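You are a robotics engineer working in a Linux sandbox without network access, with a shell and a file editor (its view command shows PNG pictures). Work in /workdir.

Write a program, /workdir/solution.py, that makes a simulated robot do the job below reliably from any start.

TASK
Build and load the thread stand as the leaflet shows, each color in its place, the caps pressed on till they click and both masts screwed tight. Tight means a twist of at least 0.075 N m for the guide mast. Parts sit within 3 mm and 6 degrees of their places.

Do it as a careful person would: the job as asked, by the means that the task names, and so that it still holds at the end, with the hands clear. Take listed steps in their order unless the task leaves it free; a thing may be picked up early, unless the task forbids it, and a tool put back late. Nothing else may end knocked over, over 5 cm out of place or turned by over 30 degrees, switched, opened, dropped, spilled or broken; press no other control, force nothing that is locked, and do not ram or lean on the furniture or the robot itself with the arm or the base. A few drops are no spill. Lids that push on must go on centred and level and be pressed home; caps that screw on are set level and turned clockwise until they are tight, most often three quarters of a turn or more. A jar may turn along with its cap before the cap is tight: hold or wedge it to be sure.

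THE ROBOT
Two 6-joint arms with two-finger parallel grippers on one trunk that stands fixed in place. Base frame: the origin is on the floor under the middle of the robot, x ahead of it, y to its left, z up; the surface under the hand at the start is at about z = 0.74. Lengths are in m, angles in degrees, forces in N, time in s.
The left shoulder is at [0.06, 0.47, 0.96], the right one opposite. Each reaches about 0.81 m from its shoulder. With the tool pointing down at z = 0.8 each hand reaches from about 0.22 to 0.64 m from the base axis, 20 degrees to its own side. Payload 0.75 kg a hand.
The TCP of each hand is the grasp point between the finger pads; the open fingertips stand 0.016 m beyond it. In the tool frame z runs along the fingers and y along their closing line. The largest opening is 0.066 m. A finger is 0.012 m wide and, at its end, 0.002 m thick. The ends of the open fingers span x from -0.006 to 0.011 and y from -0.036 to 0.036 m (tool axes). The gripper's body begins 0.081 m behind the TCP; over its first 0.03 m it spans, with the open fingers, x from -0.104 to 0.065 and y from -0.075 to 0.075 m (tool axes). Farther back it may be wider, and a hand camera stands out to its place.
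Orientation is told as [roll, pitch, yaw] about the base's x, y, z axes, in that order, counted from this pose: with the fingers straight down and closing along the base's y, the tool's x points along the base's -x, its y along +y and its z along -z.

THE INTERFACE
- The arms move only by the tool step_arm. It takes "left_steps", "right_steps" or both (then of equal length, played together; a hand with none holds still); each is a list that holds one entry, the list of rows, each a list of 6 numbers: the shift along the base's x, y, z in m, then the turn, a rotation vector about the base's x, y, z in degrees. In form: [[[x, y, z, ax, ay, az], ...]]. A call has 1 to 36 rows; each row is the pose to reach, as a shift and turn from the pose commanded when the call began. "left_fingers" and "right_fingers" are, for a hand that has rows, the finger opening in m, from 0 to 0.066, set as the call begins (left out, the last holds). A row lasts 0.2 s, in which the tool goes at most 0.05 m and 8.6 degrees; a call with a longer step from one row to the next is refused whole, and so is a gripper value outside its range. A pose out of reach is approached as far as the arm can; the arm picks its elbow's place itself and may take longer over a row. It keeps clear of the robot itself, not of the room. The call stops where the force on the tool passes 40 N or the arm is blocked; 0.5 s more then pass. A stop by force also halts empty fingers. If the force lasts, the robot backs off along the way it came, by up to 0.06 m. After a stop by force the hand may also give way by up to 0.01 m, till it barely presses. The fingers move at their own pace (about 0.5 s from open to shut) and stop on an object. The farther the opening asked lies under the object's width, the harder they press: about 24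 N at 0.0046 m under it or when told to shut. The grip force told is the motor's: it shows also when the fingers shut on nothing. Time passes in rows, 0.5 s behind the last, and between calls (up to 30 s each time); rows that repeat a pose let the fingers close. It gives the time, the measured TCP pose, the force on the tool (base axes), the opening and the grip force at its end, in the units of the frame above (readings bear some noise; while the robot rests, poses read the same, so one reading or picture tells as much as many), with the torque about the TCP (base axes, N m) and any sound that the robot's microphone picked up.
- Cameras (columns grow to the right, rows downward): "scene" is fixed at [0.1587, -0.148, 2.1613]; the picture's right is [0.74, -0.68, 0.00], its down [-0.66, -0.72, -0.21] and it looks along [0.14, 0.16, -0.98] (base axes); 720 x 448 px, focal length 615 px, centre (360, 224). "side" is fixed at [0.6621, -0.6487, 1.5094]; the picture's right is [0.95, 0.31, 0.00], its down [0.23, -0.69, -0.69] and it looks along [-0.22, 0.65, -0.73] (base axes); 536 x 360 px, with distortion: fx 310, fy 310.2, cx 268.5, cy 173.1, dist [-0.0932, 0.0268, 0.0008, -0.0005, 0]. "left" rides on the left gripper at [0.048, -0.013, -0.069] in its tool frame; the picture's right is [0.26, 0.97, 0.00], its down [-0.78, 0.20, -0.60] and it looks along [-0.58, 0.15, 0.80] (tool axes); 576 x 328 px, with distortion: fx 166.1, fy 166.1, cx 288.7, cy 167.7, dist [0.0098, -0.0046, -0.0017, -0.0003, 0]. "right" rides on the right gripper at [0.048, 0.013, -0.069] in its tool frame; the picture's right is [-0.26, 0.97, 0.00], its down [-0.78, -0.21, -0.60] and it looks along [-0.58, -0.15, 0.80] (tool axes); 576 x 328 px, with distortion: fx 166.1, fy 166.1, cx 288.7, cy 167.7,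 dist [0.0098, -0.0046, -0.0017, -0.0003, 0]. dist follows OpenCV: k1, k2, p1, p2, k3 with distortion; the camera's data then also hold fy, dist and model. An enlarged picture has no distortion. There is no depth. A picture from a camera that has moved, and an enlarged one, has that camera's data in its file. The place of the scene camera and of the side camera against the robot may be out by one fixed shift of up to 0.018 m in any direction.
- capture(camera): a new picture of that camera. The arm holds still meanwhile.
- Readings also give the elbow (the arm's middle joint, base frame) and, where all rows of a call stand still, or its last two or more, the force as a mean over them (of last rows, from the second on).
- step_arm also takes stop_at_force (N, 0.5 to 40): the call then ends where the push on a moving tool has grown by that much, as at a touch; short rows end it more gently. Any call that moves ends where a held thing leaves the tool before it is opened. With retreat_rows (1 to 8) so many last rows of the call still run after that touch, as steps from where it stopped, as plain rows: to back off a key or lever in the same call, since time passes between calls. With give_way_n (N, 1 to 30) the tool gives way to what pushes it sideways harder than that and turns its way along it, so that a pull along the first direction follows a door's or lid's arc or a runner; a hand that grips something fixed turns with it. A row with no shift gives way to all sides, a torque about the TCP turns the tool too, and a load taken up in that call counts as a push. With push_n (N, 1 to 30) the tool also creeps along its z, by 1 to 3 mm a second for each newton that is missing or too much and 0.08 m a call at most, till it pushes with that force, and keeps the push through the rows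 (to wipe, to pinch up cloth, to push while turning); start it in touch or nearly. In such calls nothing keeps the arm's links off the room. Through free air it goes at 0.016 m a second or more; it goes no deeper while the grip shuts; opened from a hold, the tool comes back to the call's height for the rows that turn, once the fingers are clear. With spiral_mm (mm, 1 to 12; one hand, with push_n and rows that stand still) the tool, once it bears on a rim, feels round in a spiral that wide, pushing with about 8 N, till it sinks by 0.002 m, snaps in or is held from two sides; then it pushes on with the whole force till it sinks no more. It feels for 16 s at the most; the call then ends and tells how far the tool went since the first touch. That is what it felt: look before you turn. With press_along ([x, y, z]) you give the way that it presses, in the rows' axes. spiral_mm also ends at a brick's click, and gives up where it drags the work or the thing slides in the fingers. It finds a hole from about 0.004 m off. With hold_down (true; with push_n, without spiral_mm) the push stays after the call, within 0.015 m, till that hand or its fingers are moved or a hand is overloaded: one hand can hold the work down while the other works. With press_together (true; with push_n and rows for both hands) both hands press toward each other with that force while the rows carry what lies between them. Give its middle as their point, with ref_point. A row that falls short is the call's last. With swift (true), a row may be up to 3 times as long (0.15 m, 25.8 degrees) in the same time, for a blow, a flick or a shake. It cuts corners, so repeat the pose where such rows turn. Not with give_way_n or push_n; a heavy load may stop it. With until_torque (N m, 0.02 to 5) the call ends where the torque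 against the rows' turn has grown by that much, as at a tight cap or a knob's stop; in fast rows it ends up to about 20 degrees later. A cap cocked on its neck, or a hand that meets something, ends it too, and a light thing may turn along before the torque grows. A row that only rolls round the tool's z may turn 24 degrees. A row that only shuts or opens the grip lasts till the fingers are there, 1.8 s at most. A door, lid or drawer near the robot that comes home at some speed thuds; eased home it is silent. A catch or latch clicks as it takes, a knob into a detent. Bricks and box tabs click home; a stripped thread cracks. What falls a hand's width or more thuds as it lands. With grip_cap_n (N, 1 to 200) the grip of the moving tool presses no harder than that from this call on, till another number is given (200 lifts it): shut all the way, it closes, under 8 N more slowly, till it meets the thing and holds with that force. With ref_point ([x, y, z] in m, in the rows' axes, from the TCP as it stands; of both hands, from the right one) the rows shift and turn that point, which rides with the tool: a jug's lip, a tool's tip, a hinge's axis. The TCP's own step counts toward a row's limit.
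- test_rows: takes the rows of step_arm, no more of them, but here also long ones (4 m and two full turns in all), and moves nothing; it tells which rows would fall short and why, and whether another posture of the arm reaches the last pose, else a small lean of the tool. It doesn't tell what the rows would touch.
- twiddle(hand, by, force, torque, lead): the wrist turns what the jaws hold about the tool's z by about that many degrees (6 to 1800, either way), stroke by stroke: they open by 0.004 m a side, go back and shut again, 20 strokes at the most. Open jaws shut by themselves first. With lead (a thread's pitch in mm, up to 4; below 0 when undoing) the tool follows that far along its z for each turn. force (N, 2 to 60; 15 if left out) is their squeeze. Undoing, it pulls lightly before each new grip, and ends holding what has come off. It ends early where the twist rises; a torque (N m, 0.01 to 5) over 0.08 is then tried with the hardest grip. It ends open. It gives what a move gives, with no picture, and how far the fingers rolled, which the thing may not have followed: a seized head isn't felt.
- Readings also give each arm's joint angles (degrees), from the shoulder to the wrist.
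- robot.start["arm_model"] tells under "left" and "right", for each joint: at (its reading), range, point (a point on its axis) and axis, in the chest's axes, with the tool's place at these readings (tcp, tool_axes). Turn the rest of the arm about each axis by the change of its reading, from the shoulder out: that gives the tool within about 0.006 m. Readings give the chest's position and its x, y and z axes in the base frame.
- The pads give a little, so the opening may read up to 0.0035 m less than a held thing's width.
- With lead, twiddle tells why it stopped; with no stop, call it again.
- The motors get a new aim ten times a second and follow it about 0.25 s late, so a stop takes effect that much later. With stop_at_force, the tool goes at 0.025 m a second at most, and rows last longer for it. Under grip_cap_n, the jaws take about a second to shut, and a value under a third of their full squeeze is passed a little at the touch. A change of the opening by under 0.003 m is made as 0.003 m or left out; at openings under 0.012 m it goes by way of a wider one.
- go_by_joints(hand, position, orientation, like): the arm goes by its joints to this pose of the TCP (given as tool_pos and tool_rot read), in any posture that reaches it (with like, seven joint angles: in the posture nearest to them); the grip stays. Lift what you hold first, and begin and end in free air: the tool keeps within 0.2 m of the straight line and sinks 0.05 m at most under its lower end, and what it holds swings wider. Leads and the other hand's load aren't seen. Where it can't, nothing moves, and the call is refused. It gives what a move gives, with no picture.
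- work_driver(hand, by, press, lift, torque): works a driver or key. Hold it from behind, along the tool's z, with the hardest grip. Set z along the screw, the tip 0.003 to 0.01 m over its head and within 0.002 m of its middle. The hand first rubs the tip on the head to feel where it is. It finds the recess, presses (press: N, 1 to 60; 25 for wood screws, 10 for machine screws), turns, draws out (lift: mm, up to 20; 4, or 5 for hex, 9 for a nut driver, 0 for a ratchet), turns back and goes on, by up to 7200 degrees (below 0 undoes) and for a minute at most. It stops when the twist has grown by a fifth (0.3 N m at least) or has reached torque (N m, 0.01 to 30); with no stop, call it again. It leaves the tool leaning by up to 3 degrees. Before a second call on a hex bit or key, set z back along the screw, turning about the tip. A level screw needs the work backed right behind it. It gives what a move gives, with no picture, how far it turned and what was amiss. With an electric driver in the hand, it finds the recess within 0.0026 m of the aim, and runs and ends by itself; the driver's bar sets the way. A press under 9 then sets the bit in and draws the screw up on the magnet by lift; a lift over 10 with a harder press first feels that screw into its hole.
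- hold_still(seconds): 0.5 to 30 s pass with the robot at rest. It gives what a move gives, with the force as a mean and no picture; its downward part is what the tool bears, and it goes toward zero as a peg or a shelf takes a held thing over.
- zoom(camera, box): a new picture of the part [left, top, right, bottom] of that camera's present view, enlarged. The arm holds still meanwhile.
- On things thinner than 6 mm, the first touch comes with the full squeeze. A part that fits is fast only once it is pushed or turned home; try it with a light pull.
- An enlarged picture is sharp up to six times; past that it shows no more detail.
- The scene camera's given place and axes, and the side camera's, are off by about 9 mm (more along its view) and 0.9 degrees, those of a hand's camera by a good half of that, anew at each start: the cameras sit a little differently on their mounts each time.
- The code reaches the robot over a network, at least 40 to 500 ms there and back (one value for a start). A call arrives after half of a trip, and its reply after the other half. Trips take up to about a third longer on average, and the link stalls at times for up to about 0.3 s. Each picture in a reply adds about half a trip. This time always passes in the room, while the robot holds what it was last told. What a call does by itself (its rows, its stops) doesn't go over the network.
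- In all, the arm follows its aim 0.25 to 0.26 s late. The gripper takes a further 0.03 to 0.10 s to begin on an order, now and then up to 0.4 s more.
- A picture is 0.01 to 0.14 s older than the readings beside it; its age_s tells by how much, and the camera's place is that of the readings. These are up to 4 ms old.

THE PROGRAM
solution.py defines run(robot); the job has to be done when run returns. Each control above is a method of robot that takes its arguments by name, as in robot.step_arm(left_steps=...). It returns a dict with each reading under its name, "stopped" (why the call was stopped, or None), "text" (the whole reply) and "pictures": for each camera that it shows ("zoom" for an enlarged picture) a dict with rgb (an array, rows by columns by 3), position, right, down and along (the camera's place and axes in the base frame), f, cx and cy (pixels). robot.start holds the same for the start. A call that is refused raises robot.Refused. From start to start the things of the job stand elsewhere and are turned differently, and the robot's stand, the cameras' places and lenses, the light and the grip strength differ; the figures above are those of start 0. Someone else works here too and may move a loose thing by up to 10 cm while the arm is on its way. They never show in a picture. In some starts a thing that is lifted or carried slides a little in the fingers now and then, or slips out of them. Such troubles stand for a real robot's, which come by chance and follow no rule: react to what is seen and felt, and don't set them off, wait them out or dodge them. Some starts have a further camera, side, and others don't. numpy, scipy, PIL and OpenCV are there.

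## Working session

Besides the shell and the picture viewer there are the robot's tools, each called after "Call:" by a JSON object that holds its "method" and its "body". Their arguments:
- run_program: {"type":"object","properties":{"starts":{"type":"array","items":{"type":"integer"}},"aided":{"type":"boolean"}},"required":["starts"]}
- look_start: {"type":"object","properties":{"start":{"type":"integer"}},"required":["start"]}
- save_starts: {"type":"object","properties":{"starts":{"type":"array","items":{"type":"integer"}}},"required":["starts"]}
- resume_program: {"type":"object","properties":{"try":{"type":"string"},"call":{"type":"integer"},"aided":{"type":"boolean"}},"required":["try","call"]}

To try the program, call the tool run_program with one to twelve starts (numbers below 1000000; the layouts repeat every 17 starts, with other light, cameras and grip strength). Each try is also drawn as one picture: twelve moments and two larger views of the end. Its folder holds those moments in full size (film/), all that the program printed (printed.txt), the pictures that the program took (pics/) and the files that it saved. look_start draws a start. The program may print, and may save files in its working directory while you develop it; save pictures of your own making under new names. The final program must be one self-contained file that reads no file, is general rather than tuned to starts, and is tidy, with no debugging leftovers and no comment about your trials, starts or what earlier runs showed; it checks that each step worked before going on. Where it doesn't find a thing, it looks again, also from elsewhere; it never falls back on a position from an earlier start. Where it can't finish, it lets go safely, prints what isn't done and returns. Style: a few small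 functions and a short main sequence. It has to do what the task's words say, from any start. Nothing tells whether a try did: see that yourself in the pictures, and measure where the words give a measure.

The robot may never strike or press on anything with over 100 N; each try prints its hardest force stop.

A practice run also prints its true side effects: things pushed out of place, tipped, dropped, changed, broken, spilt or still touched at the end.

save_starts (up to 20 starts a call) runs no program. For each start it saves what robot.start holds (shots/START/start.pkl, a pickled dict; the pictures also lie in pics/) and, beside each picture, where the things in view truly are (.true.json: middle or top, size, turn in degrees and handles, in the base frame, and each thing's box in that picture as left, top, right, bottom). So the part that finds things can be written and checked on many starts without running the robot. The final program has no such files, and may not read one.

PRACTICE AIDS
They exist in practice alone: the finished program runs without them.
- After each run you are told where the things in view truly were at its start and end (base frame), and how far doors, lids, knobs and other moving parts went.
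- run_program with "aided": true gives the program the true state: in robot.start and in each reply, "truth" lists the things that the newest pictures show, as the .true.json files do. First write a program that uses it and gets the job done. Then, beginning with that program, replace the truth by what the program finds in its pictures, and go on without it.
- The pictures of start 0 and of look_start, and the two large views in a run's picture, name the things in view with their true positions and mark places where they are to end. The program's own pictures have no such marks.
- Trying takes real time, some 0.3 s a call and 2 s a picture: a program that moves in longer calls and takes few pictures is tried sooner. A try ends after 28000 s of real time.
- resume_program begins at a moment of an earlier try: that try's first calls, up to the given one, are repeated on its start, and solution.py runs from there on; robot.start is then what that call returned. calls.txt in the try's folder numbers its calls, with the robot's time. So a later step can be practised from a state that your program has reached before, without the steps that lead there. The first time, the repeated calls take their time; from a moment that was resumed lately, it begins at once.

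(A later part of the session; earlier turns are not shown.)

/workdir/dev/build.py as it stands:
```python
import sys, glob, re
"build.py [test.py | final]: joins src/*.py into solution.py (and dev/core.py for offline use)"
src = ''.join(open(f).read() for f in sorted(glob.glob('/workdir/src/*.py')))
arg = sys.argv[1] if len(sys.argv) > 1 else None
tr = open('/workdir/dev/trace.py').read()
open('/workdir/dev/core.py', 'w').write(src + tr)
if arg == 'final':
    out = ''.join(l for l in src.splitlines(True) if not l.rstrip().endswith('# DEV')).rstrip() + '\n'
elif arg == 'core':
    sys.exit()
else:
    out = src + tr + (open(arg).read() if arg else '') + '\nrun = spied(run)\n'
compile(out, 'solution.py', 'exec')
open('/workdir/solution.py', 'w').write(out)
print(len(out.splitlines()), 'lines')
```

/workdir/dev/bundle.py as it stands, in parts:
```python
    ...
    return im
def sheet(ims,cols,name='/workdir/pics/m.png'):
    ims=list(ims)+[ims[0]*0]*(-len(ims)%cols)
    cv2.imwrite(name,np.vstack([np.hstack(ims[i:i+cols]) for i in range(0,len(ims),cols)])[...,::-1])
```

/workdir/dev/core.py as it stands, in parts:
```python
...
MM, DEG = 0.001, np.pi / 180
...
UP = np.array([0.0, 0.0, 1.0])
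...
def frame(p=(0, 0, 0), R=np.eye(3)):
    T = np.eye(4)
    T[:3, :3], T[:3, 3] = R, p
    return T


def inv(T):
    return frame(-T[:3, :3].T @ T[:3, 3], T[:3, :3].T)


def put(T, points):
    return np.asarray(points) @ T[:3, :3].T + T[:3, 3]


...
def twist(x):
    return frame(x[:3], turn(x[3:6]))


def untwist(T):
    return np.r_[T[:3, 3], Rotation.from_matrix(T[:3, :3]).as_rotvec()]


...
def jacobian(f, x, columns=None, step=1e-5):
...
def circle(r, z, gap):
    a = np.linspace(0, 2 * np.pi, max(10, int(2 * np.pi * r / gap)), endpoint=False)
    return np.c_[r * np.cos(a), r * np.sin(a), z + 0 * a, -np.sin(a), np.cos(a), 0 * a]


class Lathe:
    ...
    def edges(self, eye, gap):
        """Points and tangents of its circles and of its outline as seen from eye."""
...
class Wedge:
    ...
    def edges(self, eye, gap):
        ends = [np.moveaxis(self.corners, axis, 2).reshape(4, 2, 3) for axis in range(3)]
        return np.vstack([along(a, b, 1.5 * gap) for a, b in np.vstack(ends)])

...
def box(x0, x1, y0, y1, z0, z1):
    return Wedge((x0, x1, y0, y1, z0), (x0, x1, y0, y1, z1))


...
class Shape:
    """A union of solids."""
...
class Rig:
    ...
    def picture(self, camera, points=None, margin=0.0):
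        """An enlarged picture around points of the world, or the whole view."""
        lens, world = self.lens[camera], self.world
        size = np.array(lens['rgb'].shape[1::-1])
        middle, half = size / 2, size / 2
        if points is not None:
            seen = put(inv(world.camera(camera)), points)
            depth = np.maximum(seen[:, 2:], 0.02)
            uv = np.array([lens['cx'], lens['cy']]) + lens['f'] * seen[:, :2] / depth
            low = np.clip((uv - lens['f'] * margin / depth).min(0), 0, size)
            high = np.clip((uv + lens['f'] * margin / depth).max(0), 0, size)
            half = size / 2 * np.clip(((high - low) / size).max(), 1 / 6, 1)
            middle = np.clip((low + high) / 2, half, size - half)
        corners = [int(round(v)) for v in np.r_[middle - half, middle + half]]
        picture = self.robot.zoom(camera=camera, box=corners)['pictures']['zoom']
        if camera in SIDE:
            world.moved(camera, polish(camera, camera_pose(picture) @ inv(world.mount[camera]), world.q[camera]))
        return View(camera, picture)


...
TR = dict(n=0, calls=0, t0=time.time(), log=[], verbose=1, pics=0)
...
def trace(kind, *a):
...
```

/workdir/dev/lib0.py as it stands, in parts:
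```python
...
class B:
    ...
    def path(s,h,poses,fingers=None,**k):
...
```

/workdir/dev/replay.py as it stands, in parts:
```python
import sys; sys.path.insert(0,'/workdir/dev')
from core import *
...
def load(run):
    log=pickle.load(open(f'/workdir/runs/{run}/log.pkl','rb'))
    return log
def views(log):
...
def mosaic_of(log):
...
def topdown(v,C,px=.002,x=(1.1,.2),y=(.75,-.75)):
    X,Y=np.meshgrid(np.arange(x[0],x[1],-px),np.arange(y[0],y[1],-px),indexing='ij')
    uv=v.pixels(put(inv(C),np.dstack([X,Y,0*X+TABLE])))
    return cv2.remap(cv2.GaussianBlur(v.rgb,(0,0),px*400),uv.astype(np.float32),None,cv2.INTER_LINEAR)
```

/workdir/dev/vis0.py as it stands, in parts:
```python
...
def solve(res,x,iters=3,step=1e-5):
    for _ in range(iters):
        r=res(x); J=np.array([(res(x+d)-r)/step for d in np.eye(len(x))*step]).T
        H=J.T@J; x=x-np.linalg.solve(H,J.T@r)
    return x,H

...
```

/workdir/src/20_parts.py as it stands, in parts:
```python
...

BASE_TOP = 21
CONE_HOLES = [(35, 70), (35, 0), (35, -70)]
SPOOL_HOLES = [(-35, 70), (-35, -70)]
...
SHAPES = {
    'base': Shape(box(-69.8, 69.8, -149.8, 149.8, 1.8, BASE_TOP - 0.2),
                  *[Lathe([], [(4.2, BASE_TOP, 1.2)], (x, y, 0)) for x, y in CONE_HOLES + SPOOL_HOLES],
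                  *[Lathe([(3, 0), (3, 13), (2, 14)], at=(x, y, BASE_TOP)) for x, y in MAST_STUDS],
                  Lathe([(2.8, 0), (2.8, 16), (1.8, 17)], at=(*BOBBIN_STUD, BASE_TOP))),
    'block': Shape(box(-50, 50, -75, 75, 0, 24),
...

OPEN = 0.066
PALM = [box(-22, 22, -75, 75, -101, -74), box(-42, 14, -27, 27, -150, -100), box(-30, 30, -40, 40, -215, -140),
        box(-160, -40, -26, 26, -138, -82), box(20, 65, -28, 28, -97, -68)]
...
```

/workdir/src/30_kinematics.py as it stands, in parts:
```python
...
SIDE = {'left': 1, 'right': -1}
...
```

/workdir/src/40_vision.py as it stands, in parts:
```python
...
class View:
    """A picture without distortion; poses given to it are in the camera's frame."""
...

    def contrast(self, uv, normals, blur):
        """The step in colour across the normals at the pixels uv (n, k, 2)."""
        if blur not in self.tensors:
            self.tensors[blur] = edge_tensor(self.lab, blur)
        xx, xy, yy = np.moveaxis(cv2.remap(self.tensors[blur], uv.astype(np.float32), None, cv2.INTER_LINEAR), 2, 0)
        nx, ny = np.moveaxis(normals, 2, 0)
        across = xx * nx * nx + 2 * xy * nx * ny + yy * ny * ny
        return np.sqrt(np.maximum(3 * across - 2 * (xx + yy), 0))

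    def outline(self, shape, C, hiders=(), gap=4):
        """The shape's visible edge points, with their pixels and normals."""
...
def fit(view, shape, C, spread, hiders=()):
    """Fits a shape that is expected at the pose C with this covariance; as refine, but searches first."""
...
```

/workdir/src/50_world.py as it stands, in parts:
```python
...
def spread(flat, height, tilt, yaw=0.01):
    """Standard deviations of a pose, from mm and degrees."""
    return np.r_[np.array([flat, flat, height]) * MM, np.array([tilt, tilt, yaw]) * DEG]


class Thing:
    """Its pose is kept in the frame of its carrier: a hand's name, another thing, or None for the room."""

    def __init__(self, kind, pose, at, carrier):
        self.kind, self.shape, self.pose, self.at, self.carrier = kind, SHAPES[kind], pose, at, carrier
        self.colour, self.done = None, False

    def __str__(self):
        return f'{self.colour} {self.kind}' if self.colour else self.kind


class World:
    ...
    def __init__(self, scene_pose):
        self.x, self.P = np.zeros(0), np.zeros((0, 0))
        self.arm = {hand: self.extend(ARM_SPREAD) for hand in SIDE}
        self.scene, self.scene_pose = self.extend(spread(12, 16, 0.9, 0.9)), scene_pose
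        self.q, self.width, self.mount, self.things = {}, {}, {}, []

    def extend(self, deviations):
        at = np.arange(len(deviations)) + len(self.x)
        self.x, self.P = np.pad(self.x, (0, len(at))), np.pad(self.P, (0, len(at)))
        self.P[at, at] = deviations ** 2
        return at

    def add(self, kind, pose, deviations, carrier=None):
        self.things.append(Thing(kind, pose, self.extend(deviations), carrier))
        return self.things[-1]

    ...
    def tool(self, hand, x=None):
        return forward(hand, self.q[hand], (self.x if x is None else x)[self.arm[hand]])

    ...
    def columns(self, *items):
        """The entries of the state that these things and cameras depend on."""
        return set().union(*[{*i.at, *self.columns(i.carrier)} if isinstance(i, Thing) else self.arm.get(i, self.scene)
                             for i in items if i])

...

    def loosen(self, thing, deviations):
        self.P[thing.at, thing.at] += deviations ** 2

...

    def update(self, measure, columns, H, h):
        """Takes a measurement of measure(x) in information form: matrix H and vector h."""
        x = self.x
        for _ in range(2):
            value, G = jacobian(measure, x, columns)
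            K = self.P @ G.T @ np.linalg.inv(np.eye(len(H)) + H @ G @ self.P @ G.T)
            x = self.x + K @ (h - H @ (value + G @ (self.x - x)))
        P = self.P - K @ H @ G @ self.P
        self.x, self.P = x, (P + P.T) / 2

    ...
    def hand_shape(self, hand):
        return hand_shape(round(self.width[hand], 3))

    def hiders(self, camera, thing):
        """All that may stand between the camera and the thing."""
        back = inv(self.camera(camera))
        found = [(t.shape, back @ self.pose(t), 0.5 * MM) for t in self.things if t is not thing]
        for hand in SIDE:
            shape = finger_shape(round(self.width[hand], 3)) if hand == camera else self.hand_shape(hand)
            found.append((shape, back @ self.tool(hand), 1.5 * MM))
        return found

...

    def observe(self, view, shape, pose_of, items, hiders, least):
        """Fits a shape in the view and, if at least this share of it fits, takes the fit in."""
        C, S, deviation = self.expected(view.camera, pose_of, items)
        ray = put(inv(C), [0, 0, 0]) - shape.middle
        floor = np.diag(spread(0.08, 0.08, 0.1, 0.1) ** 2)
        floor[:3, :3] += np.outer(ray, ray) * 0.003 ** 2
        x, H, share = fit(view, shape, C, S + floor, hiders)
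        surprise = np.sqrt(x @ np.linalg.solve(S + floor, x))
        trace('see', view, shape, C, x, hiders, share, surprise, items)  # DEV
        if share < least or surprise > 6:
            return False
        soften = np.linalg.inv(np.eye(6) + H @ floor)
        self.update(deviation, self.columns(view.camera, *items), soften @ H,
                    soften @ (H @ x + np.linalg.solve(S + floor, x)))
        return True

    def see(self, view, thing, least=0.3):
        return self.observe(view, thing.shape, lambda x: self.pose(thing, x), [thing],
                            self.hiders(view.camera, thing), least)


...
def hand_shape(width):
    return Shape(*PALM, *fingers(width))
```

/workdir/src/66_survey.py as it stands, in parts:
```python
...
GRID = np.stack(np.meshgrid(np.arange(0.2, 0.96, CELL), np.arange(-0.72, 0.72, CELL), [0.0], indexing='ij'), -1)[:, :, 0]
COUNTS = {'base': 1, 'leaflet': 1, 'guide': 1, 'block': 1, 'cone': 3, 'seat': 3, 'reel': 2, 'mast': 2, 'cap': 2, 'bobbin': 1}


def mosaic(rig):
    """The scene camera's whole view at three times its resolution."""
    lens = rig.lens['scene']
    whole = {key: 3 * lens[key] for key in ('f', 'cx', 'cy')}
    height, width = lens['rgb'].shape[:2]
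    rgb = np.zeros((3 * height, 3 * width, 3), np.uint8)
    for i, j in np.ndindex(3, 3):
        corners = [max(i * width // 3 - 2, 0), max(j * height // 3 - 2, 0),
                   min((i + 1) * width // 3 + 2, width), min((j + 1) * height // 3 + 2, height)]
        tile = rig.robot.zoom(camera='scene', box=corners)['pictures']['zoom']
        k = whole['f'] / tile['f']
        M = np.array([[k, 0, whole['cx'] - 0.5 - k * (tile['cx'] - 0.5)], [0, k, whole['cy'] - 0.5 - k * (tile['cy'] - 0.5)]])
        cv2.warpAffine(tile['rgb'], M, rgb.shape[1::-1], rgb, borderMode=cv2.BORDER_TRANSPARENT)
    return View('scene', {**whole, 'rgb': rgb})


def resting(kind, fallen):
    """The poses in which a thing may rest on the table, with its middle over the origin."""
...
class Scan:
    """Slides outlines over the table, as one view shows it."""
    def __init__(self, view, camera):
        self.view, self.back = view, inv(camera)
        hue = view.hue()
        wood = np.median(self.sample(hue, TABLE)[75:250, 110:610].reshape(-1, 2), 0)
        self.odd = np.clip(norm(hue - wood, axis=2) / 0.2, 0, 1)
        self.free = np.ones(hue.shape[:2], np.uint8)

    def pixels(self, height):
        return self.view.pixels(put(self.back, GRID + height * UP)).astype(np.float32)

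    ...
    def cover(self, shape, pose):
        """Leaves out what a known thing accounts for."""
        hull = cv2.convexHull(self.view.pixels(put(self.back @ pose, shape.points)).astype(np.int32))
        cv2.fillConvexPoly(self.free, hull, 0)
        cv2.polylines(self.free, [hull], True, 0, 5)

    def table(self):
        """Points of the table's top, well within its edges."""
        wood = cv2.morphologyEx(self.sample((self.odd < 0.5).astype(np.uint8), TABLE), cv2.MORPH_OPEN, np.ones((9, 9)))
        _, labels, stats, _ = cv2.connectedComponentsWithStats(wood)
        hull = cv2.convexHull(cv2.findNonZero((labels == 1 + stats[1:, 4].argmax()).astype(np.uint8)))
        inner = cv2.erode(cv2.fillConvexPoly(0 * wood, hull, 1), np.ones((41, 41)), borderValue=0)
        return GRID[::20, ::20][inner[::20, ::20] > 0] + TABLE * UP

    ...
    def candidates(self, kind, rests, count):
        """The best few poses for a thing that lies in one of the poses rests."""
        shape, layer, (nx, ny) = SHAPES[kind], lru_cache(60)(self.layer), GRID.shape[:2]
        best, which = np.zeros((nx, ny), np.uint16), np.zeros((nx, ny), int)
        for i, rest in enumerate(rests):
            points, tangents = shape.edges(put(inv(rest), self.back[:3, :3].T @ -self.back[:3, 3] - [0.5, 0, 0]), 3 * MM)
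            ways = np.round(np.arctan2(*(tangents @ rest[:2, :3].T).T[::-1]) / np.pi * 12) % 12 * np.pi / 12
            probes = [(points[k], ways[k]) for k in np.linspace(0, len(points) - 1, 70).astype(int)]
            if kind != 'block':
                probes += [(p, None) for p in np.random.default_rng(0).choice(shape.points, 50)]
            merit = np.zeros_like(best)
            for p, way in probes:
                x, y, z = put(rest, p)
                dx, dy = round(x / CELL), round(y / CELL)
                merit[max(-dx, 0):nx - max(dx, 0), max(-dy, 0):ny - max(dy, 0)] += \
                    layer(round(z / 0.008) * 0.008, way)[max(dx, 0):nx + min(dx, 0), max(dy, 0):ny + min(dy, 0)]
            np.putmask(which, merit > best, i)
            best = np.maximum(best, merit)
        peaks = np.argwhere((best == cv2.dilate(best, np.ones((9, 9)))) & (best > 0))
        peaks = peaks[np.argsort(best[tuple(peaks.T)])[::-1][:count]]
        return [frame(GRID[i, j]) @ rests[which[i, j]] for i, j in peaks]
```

```bash
cd /workdir && rm -rf .git && python3 - <<'E'
def sub(p,a,b,n=1):
    s=open(p).read(); assert a in s,(p,a); open(p,'w').write(s.replace(a,b) if n==0 else s.replace(a,b,n))
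p='src/66_survey.py'
sub(p,"shape.edges(put(inv(rest), self.back[:3, :3].T @ -self.back[:3, 3] - [0.5, 0, 0]), 3 * MM)","shape.edges(put(inv(rest), 9 * UP), 3 * MM)")
sub(p,'''def mosaic(rig):
    """The scene camera's whole view at three times its resolution."""
    lens = rig.lens['scene']''','''def mosaic(rig, camera):
    """A camera's whole view at three times its resolution."""
    lens = rig.lens[camera]''')
sub(p,"camera='scene', box","camera=camera, box")
sub(p,"return View('scene', {**whole","return View(camera, {**whole")
open(p,'a').write('''

def sweep(world, view, lost):
    """Seeks the lost things in the view; gives those that are still missing."""
    camera, missing, doubt = world.camera(view.camera), [], spread(1.5, 4, 0.7, 1.5)
    scan = Scan(view, camera)
    for hand in SIDE:
        scan.cover(world.hand_shape(hand), world.tool(hand))
    for thing in world.things:
        if thing not in lost and not (thing.kind == 'base' and world.table is not None):
            scan.cover(thing.shape, world.pose(thing))
    for kind in dict.fromkeys(t.kind for t in lost):
        seekers, shape = [t for t in lost if t.kind == kind], SHAPES[kind]
        fits = []
        for pose in scan.candidates(kind, resting(kind, world.table is not None), 3 * len(seekers) + 3):
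            near = covariance(doubt, inv(pose) @ frame(put(pose, shape.middle)))
            fits.append((fit(view, shape, inv(camera) @ pose, near, world.hiders(view.camera, *lost))[2], pose, near))
        trace('scan', kind, np.round([f[0] for f in fits], 2))  # DEV
        for share, pose, near in sorted(fits, key=lambda f: -f[0]):
            if seekers and share > LEAST.get(kind, 0.5) and scan.is_free(shape, pose):
                thing = seekers.pop()
                world.reset(thing, pose)
                world.loosen(thing, spread(100, 0.2, 0.1, 20))
                world.see(view, thing, 0, near)
                scan.cover(shape, world.pose(thing))
                lost = [t for t in lost if t is not thing]
        missing += seekers
    if world.table is None:
        world.table = scan.table()
    return missing
''')
sub(p,'''    def table(self):''','''    def is_free(self, shape, pose):
        u, v = np.clip(self.view.pixels(put(self.back @ pose, shape.points)), 0, self.view.size - 1).astype(int).T
        return self.free[v, u].mean() > 0.6

    def table(self):''')
sub(p,"\n\n\ndef mosaic","\nLEAST = {'leaflet': 0.0}\n\n\ndef mosaic")

p='src/40_vision.py'
sub(p,'''    def contrast(self''','''    def hue(self):
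        """Colour, whatever the light's strength."""
        lab = cv2.GaussianBlur(self.lab, (0, 0), 1.5)
        return lab[..., 1:] / (lab[..., :1] + 16)

    def contrast(self''')

p='src/50_world.py'
sub(p,'''class Thing:''','''def covariance(deviations, axes):
    """That of a pose whose deviations are told in the frame axes."""
    R = axes[:3, :3]
    A = np.block([[R, np.cross(axes[:3, 3], R.T).T], [0 * R, R]]) * deviations
    return A @ A.T


class Thing:''')
sub(p,'''    def __init__(self, kind, pose, at, carrier):
        self.kind, self.shape, self.pose, self.at, self.carrier = kind, SHAPES[kind], pose, at, carrier
''','''    def __init__(self, kind, pose, at, carrier):
        self.kind, self.shape, self.pose, self.at, self.carrier = kind, SHAPES[kind], pose, at, carrier
''')
sub(p,"self.q, self.width, self.mount, self.things = {}, {}, {}, []","self.q, self.width, self.mount, self.things, self.table = {}, {}, {}, [], None")
sub(p,'''    def add(self, kind, pose, deviations, carrier=None):
        self.things.append(Thing(kind, pose, self.extend(deviations), carrier))''','''    def add(self, kind, pose=np.eye(4), carrier=None):
        self.things.append(Thing(kind, pose, self.extend(np.zeros(6)), carrier))''')
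s=open(p).read()
a=s.index('    def loosen'); b=s.index('    def update')
s=s[:a]+'''    def loosen(self, thing, deviations, axes=None):
        """Adds doubt, told in the frame axes or else in the room's axes about the thing's origin."""
        pose = self.pose(thing)
        axes = frame(pose[:3, 3]) if axes is None else axes
        self.P[np.ix_(thing.at, thing.at)] += covariance(deviations, inv(pose) @ axes)

    def reset(self, thing, pose, carrier=None):
        """Forgets where the thing was and takes this pose for certain."""
        thing.pose, thing.carrier = pose, carrier
        self.x[thing.at] = self.P[thing.at] = self.P[:, thing.at] = 0

    def hand_over(self, thing, carrier):
        """Gives the thing, where it is, to another carrier."""
        pose_of = lambda x: inv(self.pose(carrier, x)) @ self.pose(thing, x)
        pose, F = pose_of(self.x), np.eye(len(self.x))
        F[thing.at] = jacobian(lambda x: untwist(inv(pose) @ pose_of(x)), self.x, self.columns(thing, carrier))[1]
        self.P = F @ self.P @ F.T
        thing.pose, thing.carrier, self.x[thing.at] = pose, carrier, 0

'''+s[b:]
open(p,'w').write(s)
sub(p,'''    def hiders(self, camera, thing):
        """All that may stand between the camera and the thing."""''','''    def hiders(self, camera, *sought):
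        """All that may stand between the camera and what is sought."""''')
sub(p,"for t in self.things if t is not thing]","for t in self.things if t not in sought]")
sub(p,'''    def observe(self, view, shape, pose_of, items, hiders, least):
        """Fits a shape in the view and, if at least this share of it fits, takes the fit in."""''','''    def observe(self, view, shape, pose_of, items, hiders, least, near=None):
        """Fits a shape in the view, within the covariance near if given; takes the fit in if this share of it fits."""''')
sub(p,'''        x, H, share = fit(view, shape, C, S + floor, hiders)
        surprise = np.sqrt(x @ np.linalg.solve(S + floor, x))''','''        S = (S if near is None else near) + floor
        x, H, share = fit(view, shape, C, S, hiders)
        surprise = np.sqrt(x @ np.linalg.solve(S, x))''')
sub(p,'''        self.update(deviation, self.columns(view.camera, *items), soften @ H,
                    soften @ (H @ x + np.linalg.solve(S + floor, x)))''','''        self.update(deviation, self.columns(view.camera, *items), soften @ H, soften @ (H @ x + np.linalg.solve(S, x)))''')
sub(p,'''    def see(self, view, thing, least=0.3):
        return self.observe(view, thing.shape, lambda x: self.pose(thing, x), [thing],
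                            self.hiders(view.camera, thing), least)''','''    def see(self, view, thing, least, near=None):
        return self.observe(view, thing.shape, lambda x: self.pose(thing, x), [thing],
                            self.hiders(view.camera, thing), least, near)''')
p='src/20_parts.py'
sub(p,"BASE_TOP = 21\n","BASE_TOP, REST_TOP = 21, 12\n")
sub(p,"    'leaflet':","    'rests': Shape(*[box(-30, 30, y - 7, y + 7, -REST_TOP, 0) for y in (95, -95)]),\n    'leaflet':")
sub(p,"\nOPEN = 0.066","ROUND = ('cone pin', 'spool pin', 'seat', 'cone', 'reel', 'cap', 'bobbin', 'mast')\n\nOPEN = 0.066")
E
cat > /tmp/t4.py <<'E'
import sys,glob; sys.path.insert(0,'/workdir/dev')
from replay import *
import io,contextlib
ims=[]; TR['draw']=0
for run in sorted(glob.glob('runs/01[12]_*'))[int(sys.argv[1]):int(sys.argv[2])]:
    log=load(run[5:]); v,C=mosaic_of(log)
    for i,rig,view in views(log):
        if view is not None and view.camera=='scene': break
    w=rig.world; t0=time.time()
    lost=[w.add(k) for k,n in COUNTS.items() for _ in range(n)]
    f=io.StringIO()
    with contextlib.redirect_stdout(f): miss=sweep(w,v,lost)
    print(run,'%.1fs'%(time.time()-t0),'missing',[t.kind for t in miss],' '.join(l[8:] for l in f.getvalue().splitlines() if 'scan' in l).replace('0.','.').replace('  ',' '))
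    pickle.dump(w,open('/tmp/world%s.pkl'%run[-2:],'wb'))
    C=w.camera('scene'); im=v.rgb.copy()
    for t in w.things:
        for p in v.outline(t.shape,inv(C)@w.pose(t),(),5)[1]: cv2.circle(im,tuple(int(c) for c in p),2,(0,255,0),-1)
    for p in v.pixels(put(inv(C),w.table)): cv2.circle(im,tuple(int(c) for c in p),3,(0,0,255),-1)
    v.rgb=im; cv2.imwrite('/tmp/top%s.png'%run[-2:],topdown(v,C,.0025,(1.0,.2))[...,::-1])
E
python3 dev/build.py core; export OMP_NUM_THREADS=1 OPENBLAS_NUM_THREADS=1; (python3 /tmp/t4.py 0 9 > /tmp/a.txt 2>&1 & python3 /tmp/t4.py 9 17 > /tmp/b.txt 2>&1; wait); cat /tmp/a.txt /tmp/b.txt
```

```text
runs/011_start17 29.5s missing ['mast'] base [.82 .34 .26 .24 .18 .31] leaflet [.82 .55 .5 .41 .47 .41] guide [.86 .65 .56 .67 .56 .49] block [.79 .47 .34 .46 .49 .35] cone [.81 .8 .61 .31 .3 .29 .21 .26 .21 .29 .26 .21] seat [.78 .76 .75 .27 .26 .17 .25 .24 .21 .17 .23 .12] reel [.81 .78 .19 .25 .19 .25 .21 .29 .14] mast [.38 .66 .35 .18 .36 .29 .16 .23 .29] cap [.83 .83 .25 .22 .21 .21 .14 .15 .2 ] bobbin [.75 .28 .21 .22 .24 .24]
runs/011_start18 31.7s missing ['mast'] base [.85 .33 .37 .34 .28 .3 ] leaflet [1.  .36 .36 .34 .34 .25] guide [.99 .72 .62 .72 .58 .53] block [.78 .44 .44 .14 .47 .12] cone [.79 .8 .66 .27 .23 .25 .16 .18 .23 .24 .24 .11] seat [.91 .76 .84 .23 .26 .26 .26 .13 .15 .14 .13 .14] reel [.85 .87 .4 .38 .23 .16 .22 .24 .2 ] mast [.74 .33 .41 .4 .34 .49 .19 .28 .4 ] cap [.79 .8 .21 .21 .22 .21 .17 .19 .17] bobbin [.77 .26 .25 .25 .21 .25]
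runs/011_start19 27.8s missing ['mast'] base [.7 .37 .32 .19 .28 .26] leaflet [1.  1.  .1 .34 .14 .11] guide [.78 .52 .53 .37 .32 .44] block [.72 .45 .46 .34 .44 .36] cone [.82 .78 .33 .59 .28 .34 .25 .22 .23 .32 .21 .16] seat [.85 .83 .79 .24 .19 .23 .33 .15 .14 .2 .1 . ] reel [.76 .8 .37 .52 .21 .22 .2 .19 .18] mast [.74 .42 .  .  .26 .25 .26 .26 .23] cap [.76 .86 .26 .29 .13 .13 .12 .13 . ] bobbin [.84 .28 .  .  .  .18]
runs/011_start20 29.2s missing [] base [.7 .4 .32 .28 .22 .28] leaflet [.8 .53 .46 .47 .49 .46] guide [.77 .47 .35 .5 .37 .44] block [.85 .54 .54 .46 .31 .29] cone [.75 .84 .43 .56 .37 .32 .43 .43 .22 .35 .26 .15] seat [.92 .85 .89 .35 .34 .29 .29 .15 .27 .14 .11 .2 ] reel [.82 .63 .85 .39 .34 .26 .26 .17 .21] mast [.81 .74 .62 .36 .37 .39 .3 .43 .34] cap [.89 .78 .23 .21 .  .2 .13 .22 .2 ] bobbin [.89 .  .22 .  .21 .25]
runs/011_start21 29.1s missing ['seat'] base [.86 .4 .4 .2 .25 .27] leaflet [.21 .44 .42 .43 .53 .42] guide [.99 .61 .73 .58 .22 .72] block [.79 .25 .29 .55 .2 .55] cone [.83 .72 .67 .4 .32 .41 .23 .21 .29 .41 .25 .23] seat [.95 .85 .28 .39 .45 .33 .29 .24 .34 .33 .29 .35] reel [.61 .81 .6 .81 .26 .3 .31 .3 .27] mast [.77 .54 .37 .35 .52 .28 .3 .36 .29] cap [.86 .88 .38 .36 .29 .26 .32 .23 .21] bobbin [.8 .24 .39 .36 .31 .28]
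runs/011_start22 29.3s missing [] base [.7 .43 .29 .22 .35 .19] leaflet [.82 .54 .53 .49 .56 .44] guide [.89 .63 .56 .61 .43 .44] block [.84 .54 .45 .44 .27 .36] cone [.83 .78 .36 .63 .32 .26 .32 .33 .24 .28 .18 .2 ] seat [.92 .87 .85 .22 .21 .32 .35 .18 .12 .22 .17 .19] reel [.77 .75 .45 .41 .29 .36 .19 .13 .31] mast [.67 .54 .37 .71 .43 .31 .41 .37 .36] cap [.85 .84 .29 .12 .19 .2 .24 .  .25] bobbin [.76 .32 .22 .24 .24 .34]
runs/011_start23 29.0s missing ['mast'] base [.76 .27 .26 .35 .29 .31] leaflet [.64 .41 .43 .42 .36 .33] guide [.98 .72 .72 .63 .56 .57] block [.86 .47 .54 .24 .49 .41] cone [.82 .8 .78 .31 .33 .31 .31 .28 .31 .33 .22 .15] seat [.9 .92 .94 .25 .24 .28 .26 .23 .11 .29 .22 .13] reel [.81 .74 .29 .32 .23 .21 .2 .23 .28] mast [.75 .39 .43 .3 .33 .27 .29 .3 .1 ] cap [.82 .76 .27 .23 .16 .22 .11 .27 .16] bobbin [.84 .25 .19 .29 .24 .28]
runs/011_start24 26.4s missing ['mast'] base [.68 .3 .27 .33 .3 .32] leaflet [.68 .48 .46 .43 .42 .39] guide [.92 .47 .64 .63 .54 .48] block [.87 .55 .5 .24 .52 .2 ] cone [.81 .8 .33 .7 .41 .25 .32 .28 .32 .36 .43 .41] seat [.94 .9 .94 .22 .38 .32 .42 .22 .26 .16 .23 .26] reel [.81 .8 .34 .28 .28 .38 .2 .23 .24] mast [.66 .46 .25 .49 .33 .39 .32 .49 .39] cap [.76 .76 .36 .27 .19 .26 .25 .23 .24] bobbin [.88 .4 .33 .3 .39 .22]
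runs/011_start25 33.3s missing [] base [.84 .28 .2 .39 .36 .29] leaflet [.78 .37 .31 .35 .32 .67] guide [1.  .73 .71 .59 .61 .51] block [.86 .47 .3 .53 .42 .43] cone [.87 .81 .62 .26 .3 .3 .19 .22 .17 .25 .1 .15] seat [.82 .76 .76 .2 .25 .26 .23 .2 .16 .12 .23 .16] reel [.86 .79 .34 .38 .21 .21 .22 .17 .18] mast [.8 .74 .3 .61 .43 .26 .27 .21 .1 ] cap [.8 .82 .23 .23 .16 .16 .  .2 .18] bobbin [.77 .33 .24 .21 .35 .17]
runs/012_start26 29.9s missing [] base [.74 .41 .39 .19 .38 .24] leaflet [.79 .79 .55 .56 .46 .41] guide [.97 .7 .71 .56 .61 .57] block [.88 .63 .4 .54 .38 .46] cone [.8 .81 .65 .32 .3 .37 .28 .22 .26 .25 .27 .31] seat [.93 .87 .77 .25 .2 .3 .3 .22 .28 .23 .22 .13] reel [.81 .74 .44 .39 .24 .2 .19 .2 .2 ] mast [.62 .36 .41 .59 .36 .38 .37 .37 .38] cap [.88 .85 .28 .17 .17 .24 .21 .18 .2 ] bobbin [.85 .28 .25 .3 .42 .25]
runs/012_start27 28.8s missing ['mast', 'mast'] base [.63 .29 .29 .28 .29 .2 ] leaflet [.8 .85 .45 .41 .46 .44] guide [.81 .54 .53 .48 .37 .37] block [.75 .41 .34 .44 .48 .18] cone [.68 .79 .58 .29 .38 .36 .25 .29 .21 .3 .32 .3 ] seat [.91 .93 .92 .26 .29 .34 .3 .18 .2 .26 .28 . ] reel [.78 .82 .3 .34 .25 .34 .29 .24 .2 ] mast [.41 .37 .35 .35 .39 .36 .24 .  .31] cap [.81 .74 .35 .21 .23 .22 .21 .22 .25] bobbin [.79 .34 .31 .29 .29 .32]
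runs/012_start28 29.3s missing [] base [.86 .19 .35 .36 .22 .19] leaflet [.76 .68 .46 .38 .45 .45] guide [.88 .61 .49 .59 .46 .52] block [.83 .53 .53 .42 .21 .32] cone [.75 .74 .56 .26 .28 .26 .2 .32 .2 .3 .19 .24] seat [.86 .81 .79 .28 .34 .16 .23 .23 .24 .23 .17 .27] reel [.76 .8 .37 .19 .39 .24 .25 .23 .13] mast [.51 .61 .38 .29 .27 .21 .24 .33 .22] cap [.93 .91 .25 .16 .2 .14 .23 .16 .2 ] bobbin [.77 .35 .32 .29 .26 .24]
runs/012_start29 28.8s missing [] base [.75 .32 .28 .22 .25 .19] leaflet [.82 .5 .45 .48 .54 .41] guide [.78 .52 .51 .38 .44 .39] block [.9 .51 .54 .29 .38 .37] cone [.81 .76 .46 .56 .32 .22 .2 .27 .23 .17 .21 .15] seat [.8 .73 .72 .25 .23 .28 .19 .19 .3 .19 .18 .15] reel [.72 .83 .81 .46 .17 .2 .19 .24 .16] mast [.44 .52 .4 .32 .41 .38 .38 .33 .52] cap [.94 .93 .21 .17 .23 .2 .24 .2 .23] bobbin [.95 .37 .27 .27 .26 .24]
runs/012_start30 28.9s missing [] base [.78 .38 .37 .28 .27 .39] leaflet [.23 .8 .3 .29 .29 .28] guide [.79 .51 .49 .44 .39 .42] block [.77 .47 .49 .46 .42 .34] cone [.83 .8 .38 .36 .77 .3 .28 .28 .32 .31 .2 .17] seat [.86 .96 .9 .25 .26 .28 .22 .23 .19 .2 .17 .22] reel [.85 .83 .38 .23 .25 .31 .26 .26 .2 ] mast [.63 .7 .3 .32 .34 .  .26 .21 .13] cap [.75 .72 .26 .19 .27 .14 .  .17 .17] bobbin [.85 .36 .27 .19 .2 .24]
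runs/012_start31 27.8s missing [] base [.87 .36 .29 .4 .21 .21] leaflet [.95 .47 .33 .15 .19 .31] guide [.84 .69 .7 .62 .56 .57] block [.77 .51 .45 .41 .46 .39] cone [.8 .73 .61 .3 .38 .24 .36 .3 .22 .21 .26 .22] seat [.89 .89 .91 .22 .2 .24 .44 .16 .16 .24 .2 .23] reel [.77 .81 .46 .26 .22 .22 .27 .25 .2 ] mast [.66 .73 .53 .44 .51 .33 .22 .41 .21] cap [.87 .78 .29 .18 .17 .2 .17 .11 .18] bobbin [.77 .37 .  .21 .83 .13]
runs/012_start32 29.7s missing ['cap'] base [.53 .41 .4 .18 .25 .32] leaflet [1.  .3 .26 .34 .27 .27] guide [.97 .71 .71 .56 .56 .62] block [.84 .49 .47 .49 .48 .51] cone [.85 .76 .6 .45 .26 .3 .21 .17 .34 .22 .21 .2 ] seat [.85 .8 .77 .23 .2 .29 .22 .24 .14 .15 .18 .13] reel [.84 .82 .75 .43 .18 .16 .19 .15 .18] mast [.71 .6 .43 .42 .31 .7 .22 .15 .17] cap [.84 .42 .26 .19 .11 .  .16 .18 .05] bobbin [.79 .3 .15 .2 .22 .25]
runs/012_start33 29.8s missing [] base [.72 .26 .34 .22 .23 .28] leaflet [.86 .46 .46 .4 .43 .43] guide [.91 .64 .67 .53 .59 .54] block [.62 .38 .34 .38 .29 .44] cone [.81 .79 .35 .65 .37 .3 .3 .29 .21 .21 .41 .17] seat [.64 .81 .75 .21 .32 .28 .32 .17 .24 .23 .26 .14] reel [.7 .79 .28 .27 .16 .26 .23 .12 .21] mast [.7 .42 .85 .45 .25 .3 .3 .22 .41] cap [.85 .8 .29 .26 .17 .27 .09 .17 .18] bobbin [.93 .34 .27 .41 .11 .17]
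```

```bash
cd /workdir && python3 - <<'E'
def sub(p,a,b,n=1):
    s=open(p).read(); assert a in s,(p,a); open(p,'w').write(s.replace(a,b) if n==0 else s.replace(a,b,n))
p='src/66_survey.py'
sub(p,"""    camera, missing, doubt = world.camera(view.camera), [], spread(1.5, 4, 0.7, 1.5)
    scan = Scan(view, camera)
""","""    scan, missing = Scan(view, world.camera(view.camera)), []
""")
sub(p,"""        fits = []
""","""        scan.back, fits = inv(world.camera(view.camera)), []
        doubt = spread(2, 20 if kind == 'base' else 3, 1, 1.5)
""")
sub(p,"fit(view, shape, inv(camera) @ pose,","fit(view, shape, scan.back @ pose,")
E
python3 dev/build.py core; cat > /tmp/t7.py <<'E'
import sys,glob; sys.path.insert(0,'/workdir/dev')
from replay import *
import cProfile,pstats,io,contextlib
ims=[]; TR['draw']=0
for run in sys.argv[1:]:
    log=load(run); v,C=mosaic_of(log)
    for i,rig,view in views(log):
        if view is not None and view.camera=='scene': break
    w=rig.world
    lost=[w.add(k) for k,n in COUNTS.items() for _ in range(n) if k!='mast']
    pr=cProfile.Profile(); pr.enable()
    with contextlib.redirect_stdout(io.StringIO()): sweep(w,v,lost)
    pr.disable()
    sc=Scan(v,w.camera('scene'))
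    for t in w.things: sc.cover(t.shape,w.pose(t))
    sh=SHAPES['mast']
    for pose in sc.candidates('mast',resting('mast',False),4):
        near=covariance(spread(2,3,1,1.5),inv(pose)@frame(put(pose,sh.middle)))
        x,H,share=fit(v,sh,sc.back@pose,near)
        im=cv2.resize(v.rgb,None,fx=2,fy=2,interpolation=cv2.INTER_CUBIC)
        for T,col in((pose,(255,0,0)),(pose@twist(x),(0,255,0))):
            for p in v.outline(sh,sc.back@T,(),5)[1]: cv2.circle(im,tuple(int(c) for c in (p*2+.5)*16),10,col,-1,cv2.LINE_AA,4)
        c=v.pixels(put(sc.back@pose,sh.middle))*2; im=cv2.getRectSubPix(im,(480,480),tuple(c)); cv2.putText(im,'%.2f'%share,(5,25),0,.8,(0,255,255),2); ims.append(im)
pstats.Stats(pr).sort_stats('tottime').print_stats(12)
cv2.imwrite('pics/m.png',np.vstack([np.hstack(ims[i:i+4]) for i in range(0,len(ims),4)])[...,::-1])
E
python3 /tmp/t7.py 011_start17 012_start27 | cut -c1-150 | tail -18
```

```text
   Ordered by: internal time
   List reduced from 324 to 12 due to restriction <12>

   ncalls  tottime  percall  cumtime  percall filename:lineno(function)
        9    4.985    0.554   21.870    2.430 /workdir/dev/core.py:888(candidates)
     3301    4.908    0.001    4.908    0.001 /workdir/dev/core.py:341(pixels)
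     1923    3.478    0.002    3.478    0.002 {remap}
    81102    3.091    0.000    3.108    0.000 /workdir/dev/core.py:34(put)
    26768    1.733    0.000    2.159    0.000 /workdir/dev/core.py:98(hides)
      811    1.662    0.002    9.554    0.012 /workdir/dev/core.py:856(pixels)
   169077    1.642    0.000    1.642    0.000 {method 'reduce' of 'numpy.ufunc' objects}
     1486    0.941    0.001    4.609    0.003 /workdir/dev/core.py:352(contrast)
    31429    0.844    0.000    1.761    0.000 /workdir/dev/core.py:145(hides)
    33257    0.435    0.000    0.435    0.000 {method 'astype' of 'numpy.ndarray' objects}
      435    0.374    0.001   14.303    0.033 /workdir/dev/core.py:880(layer)
```

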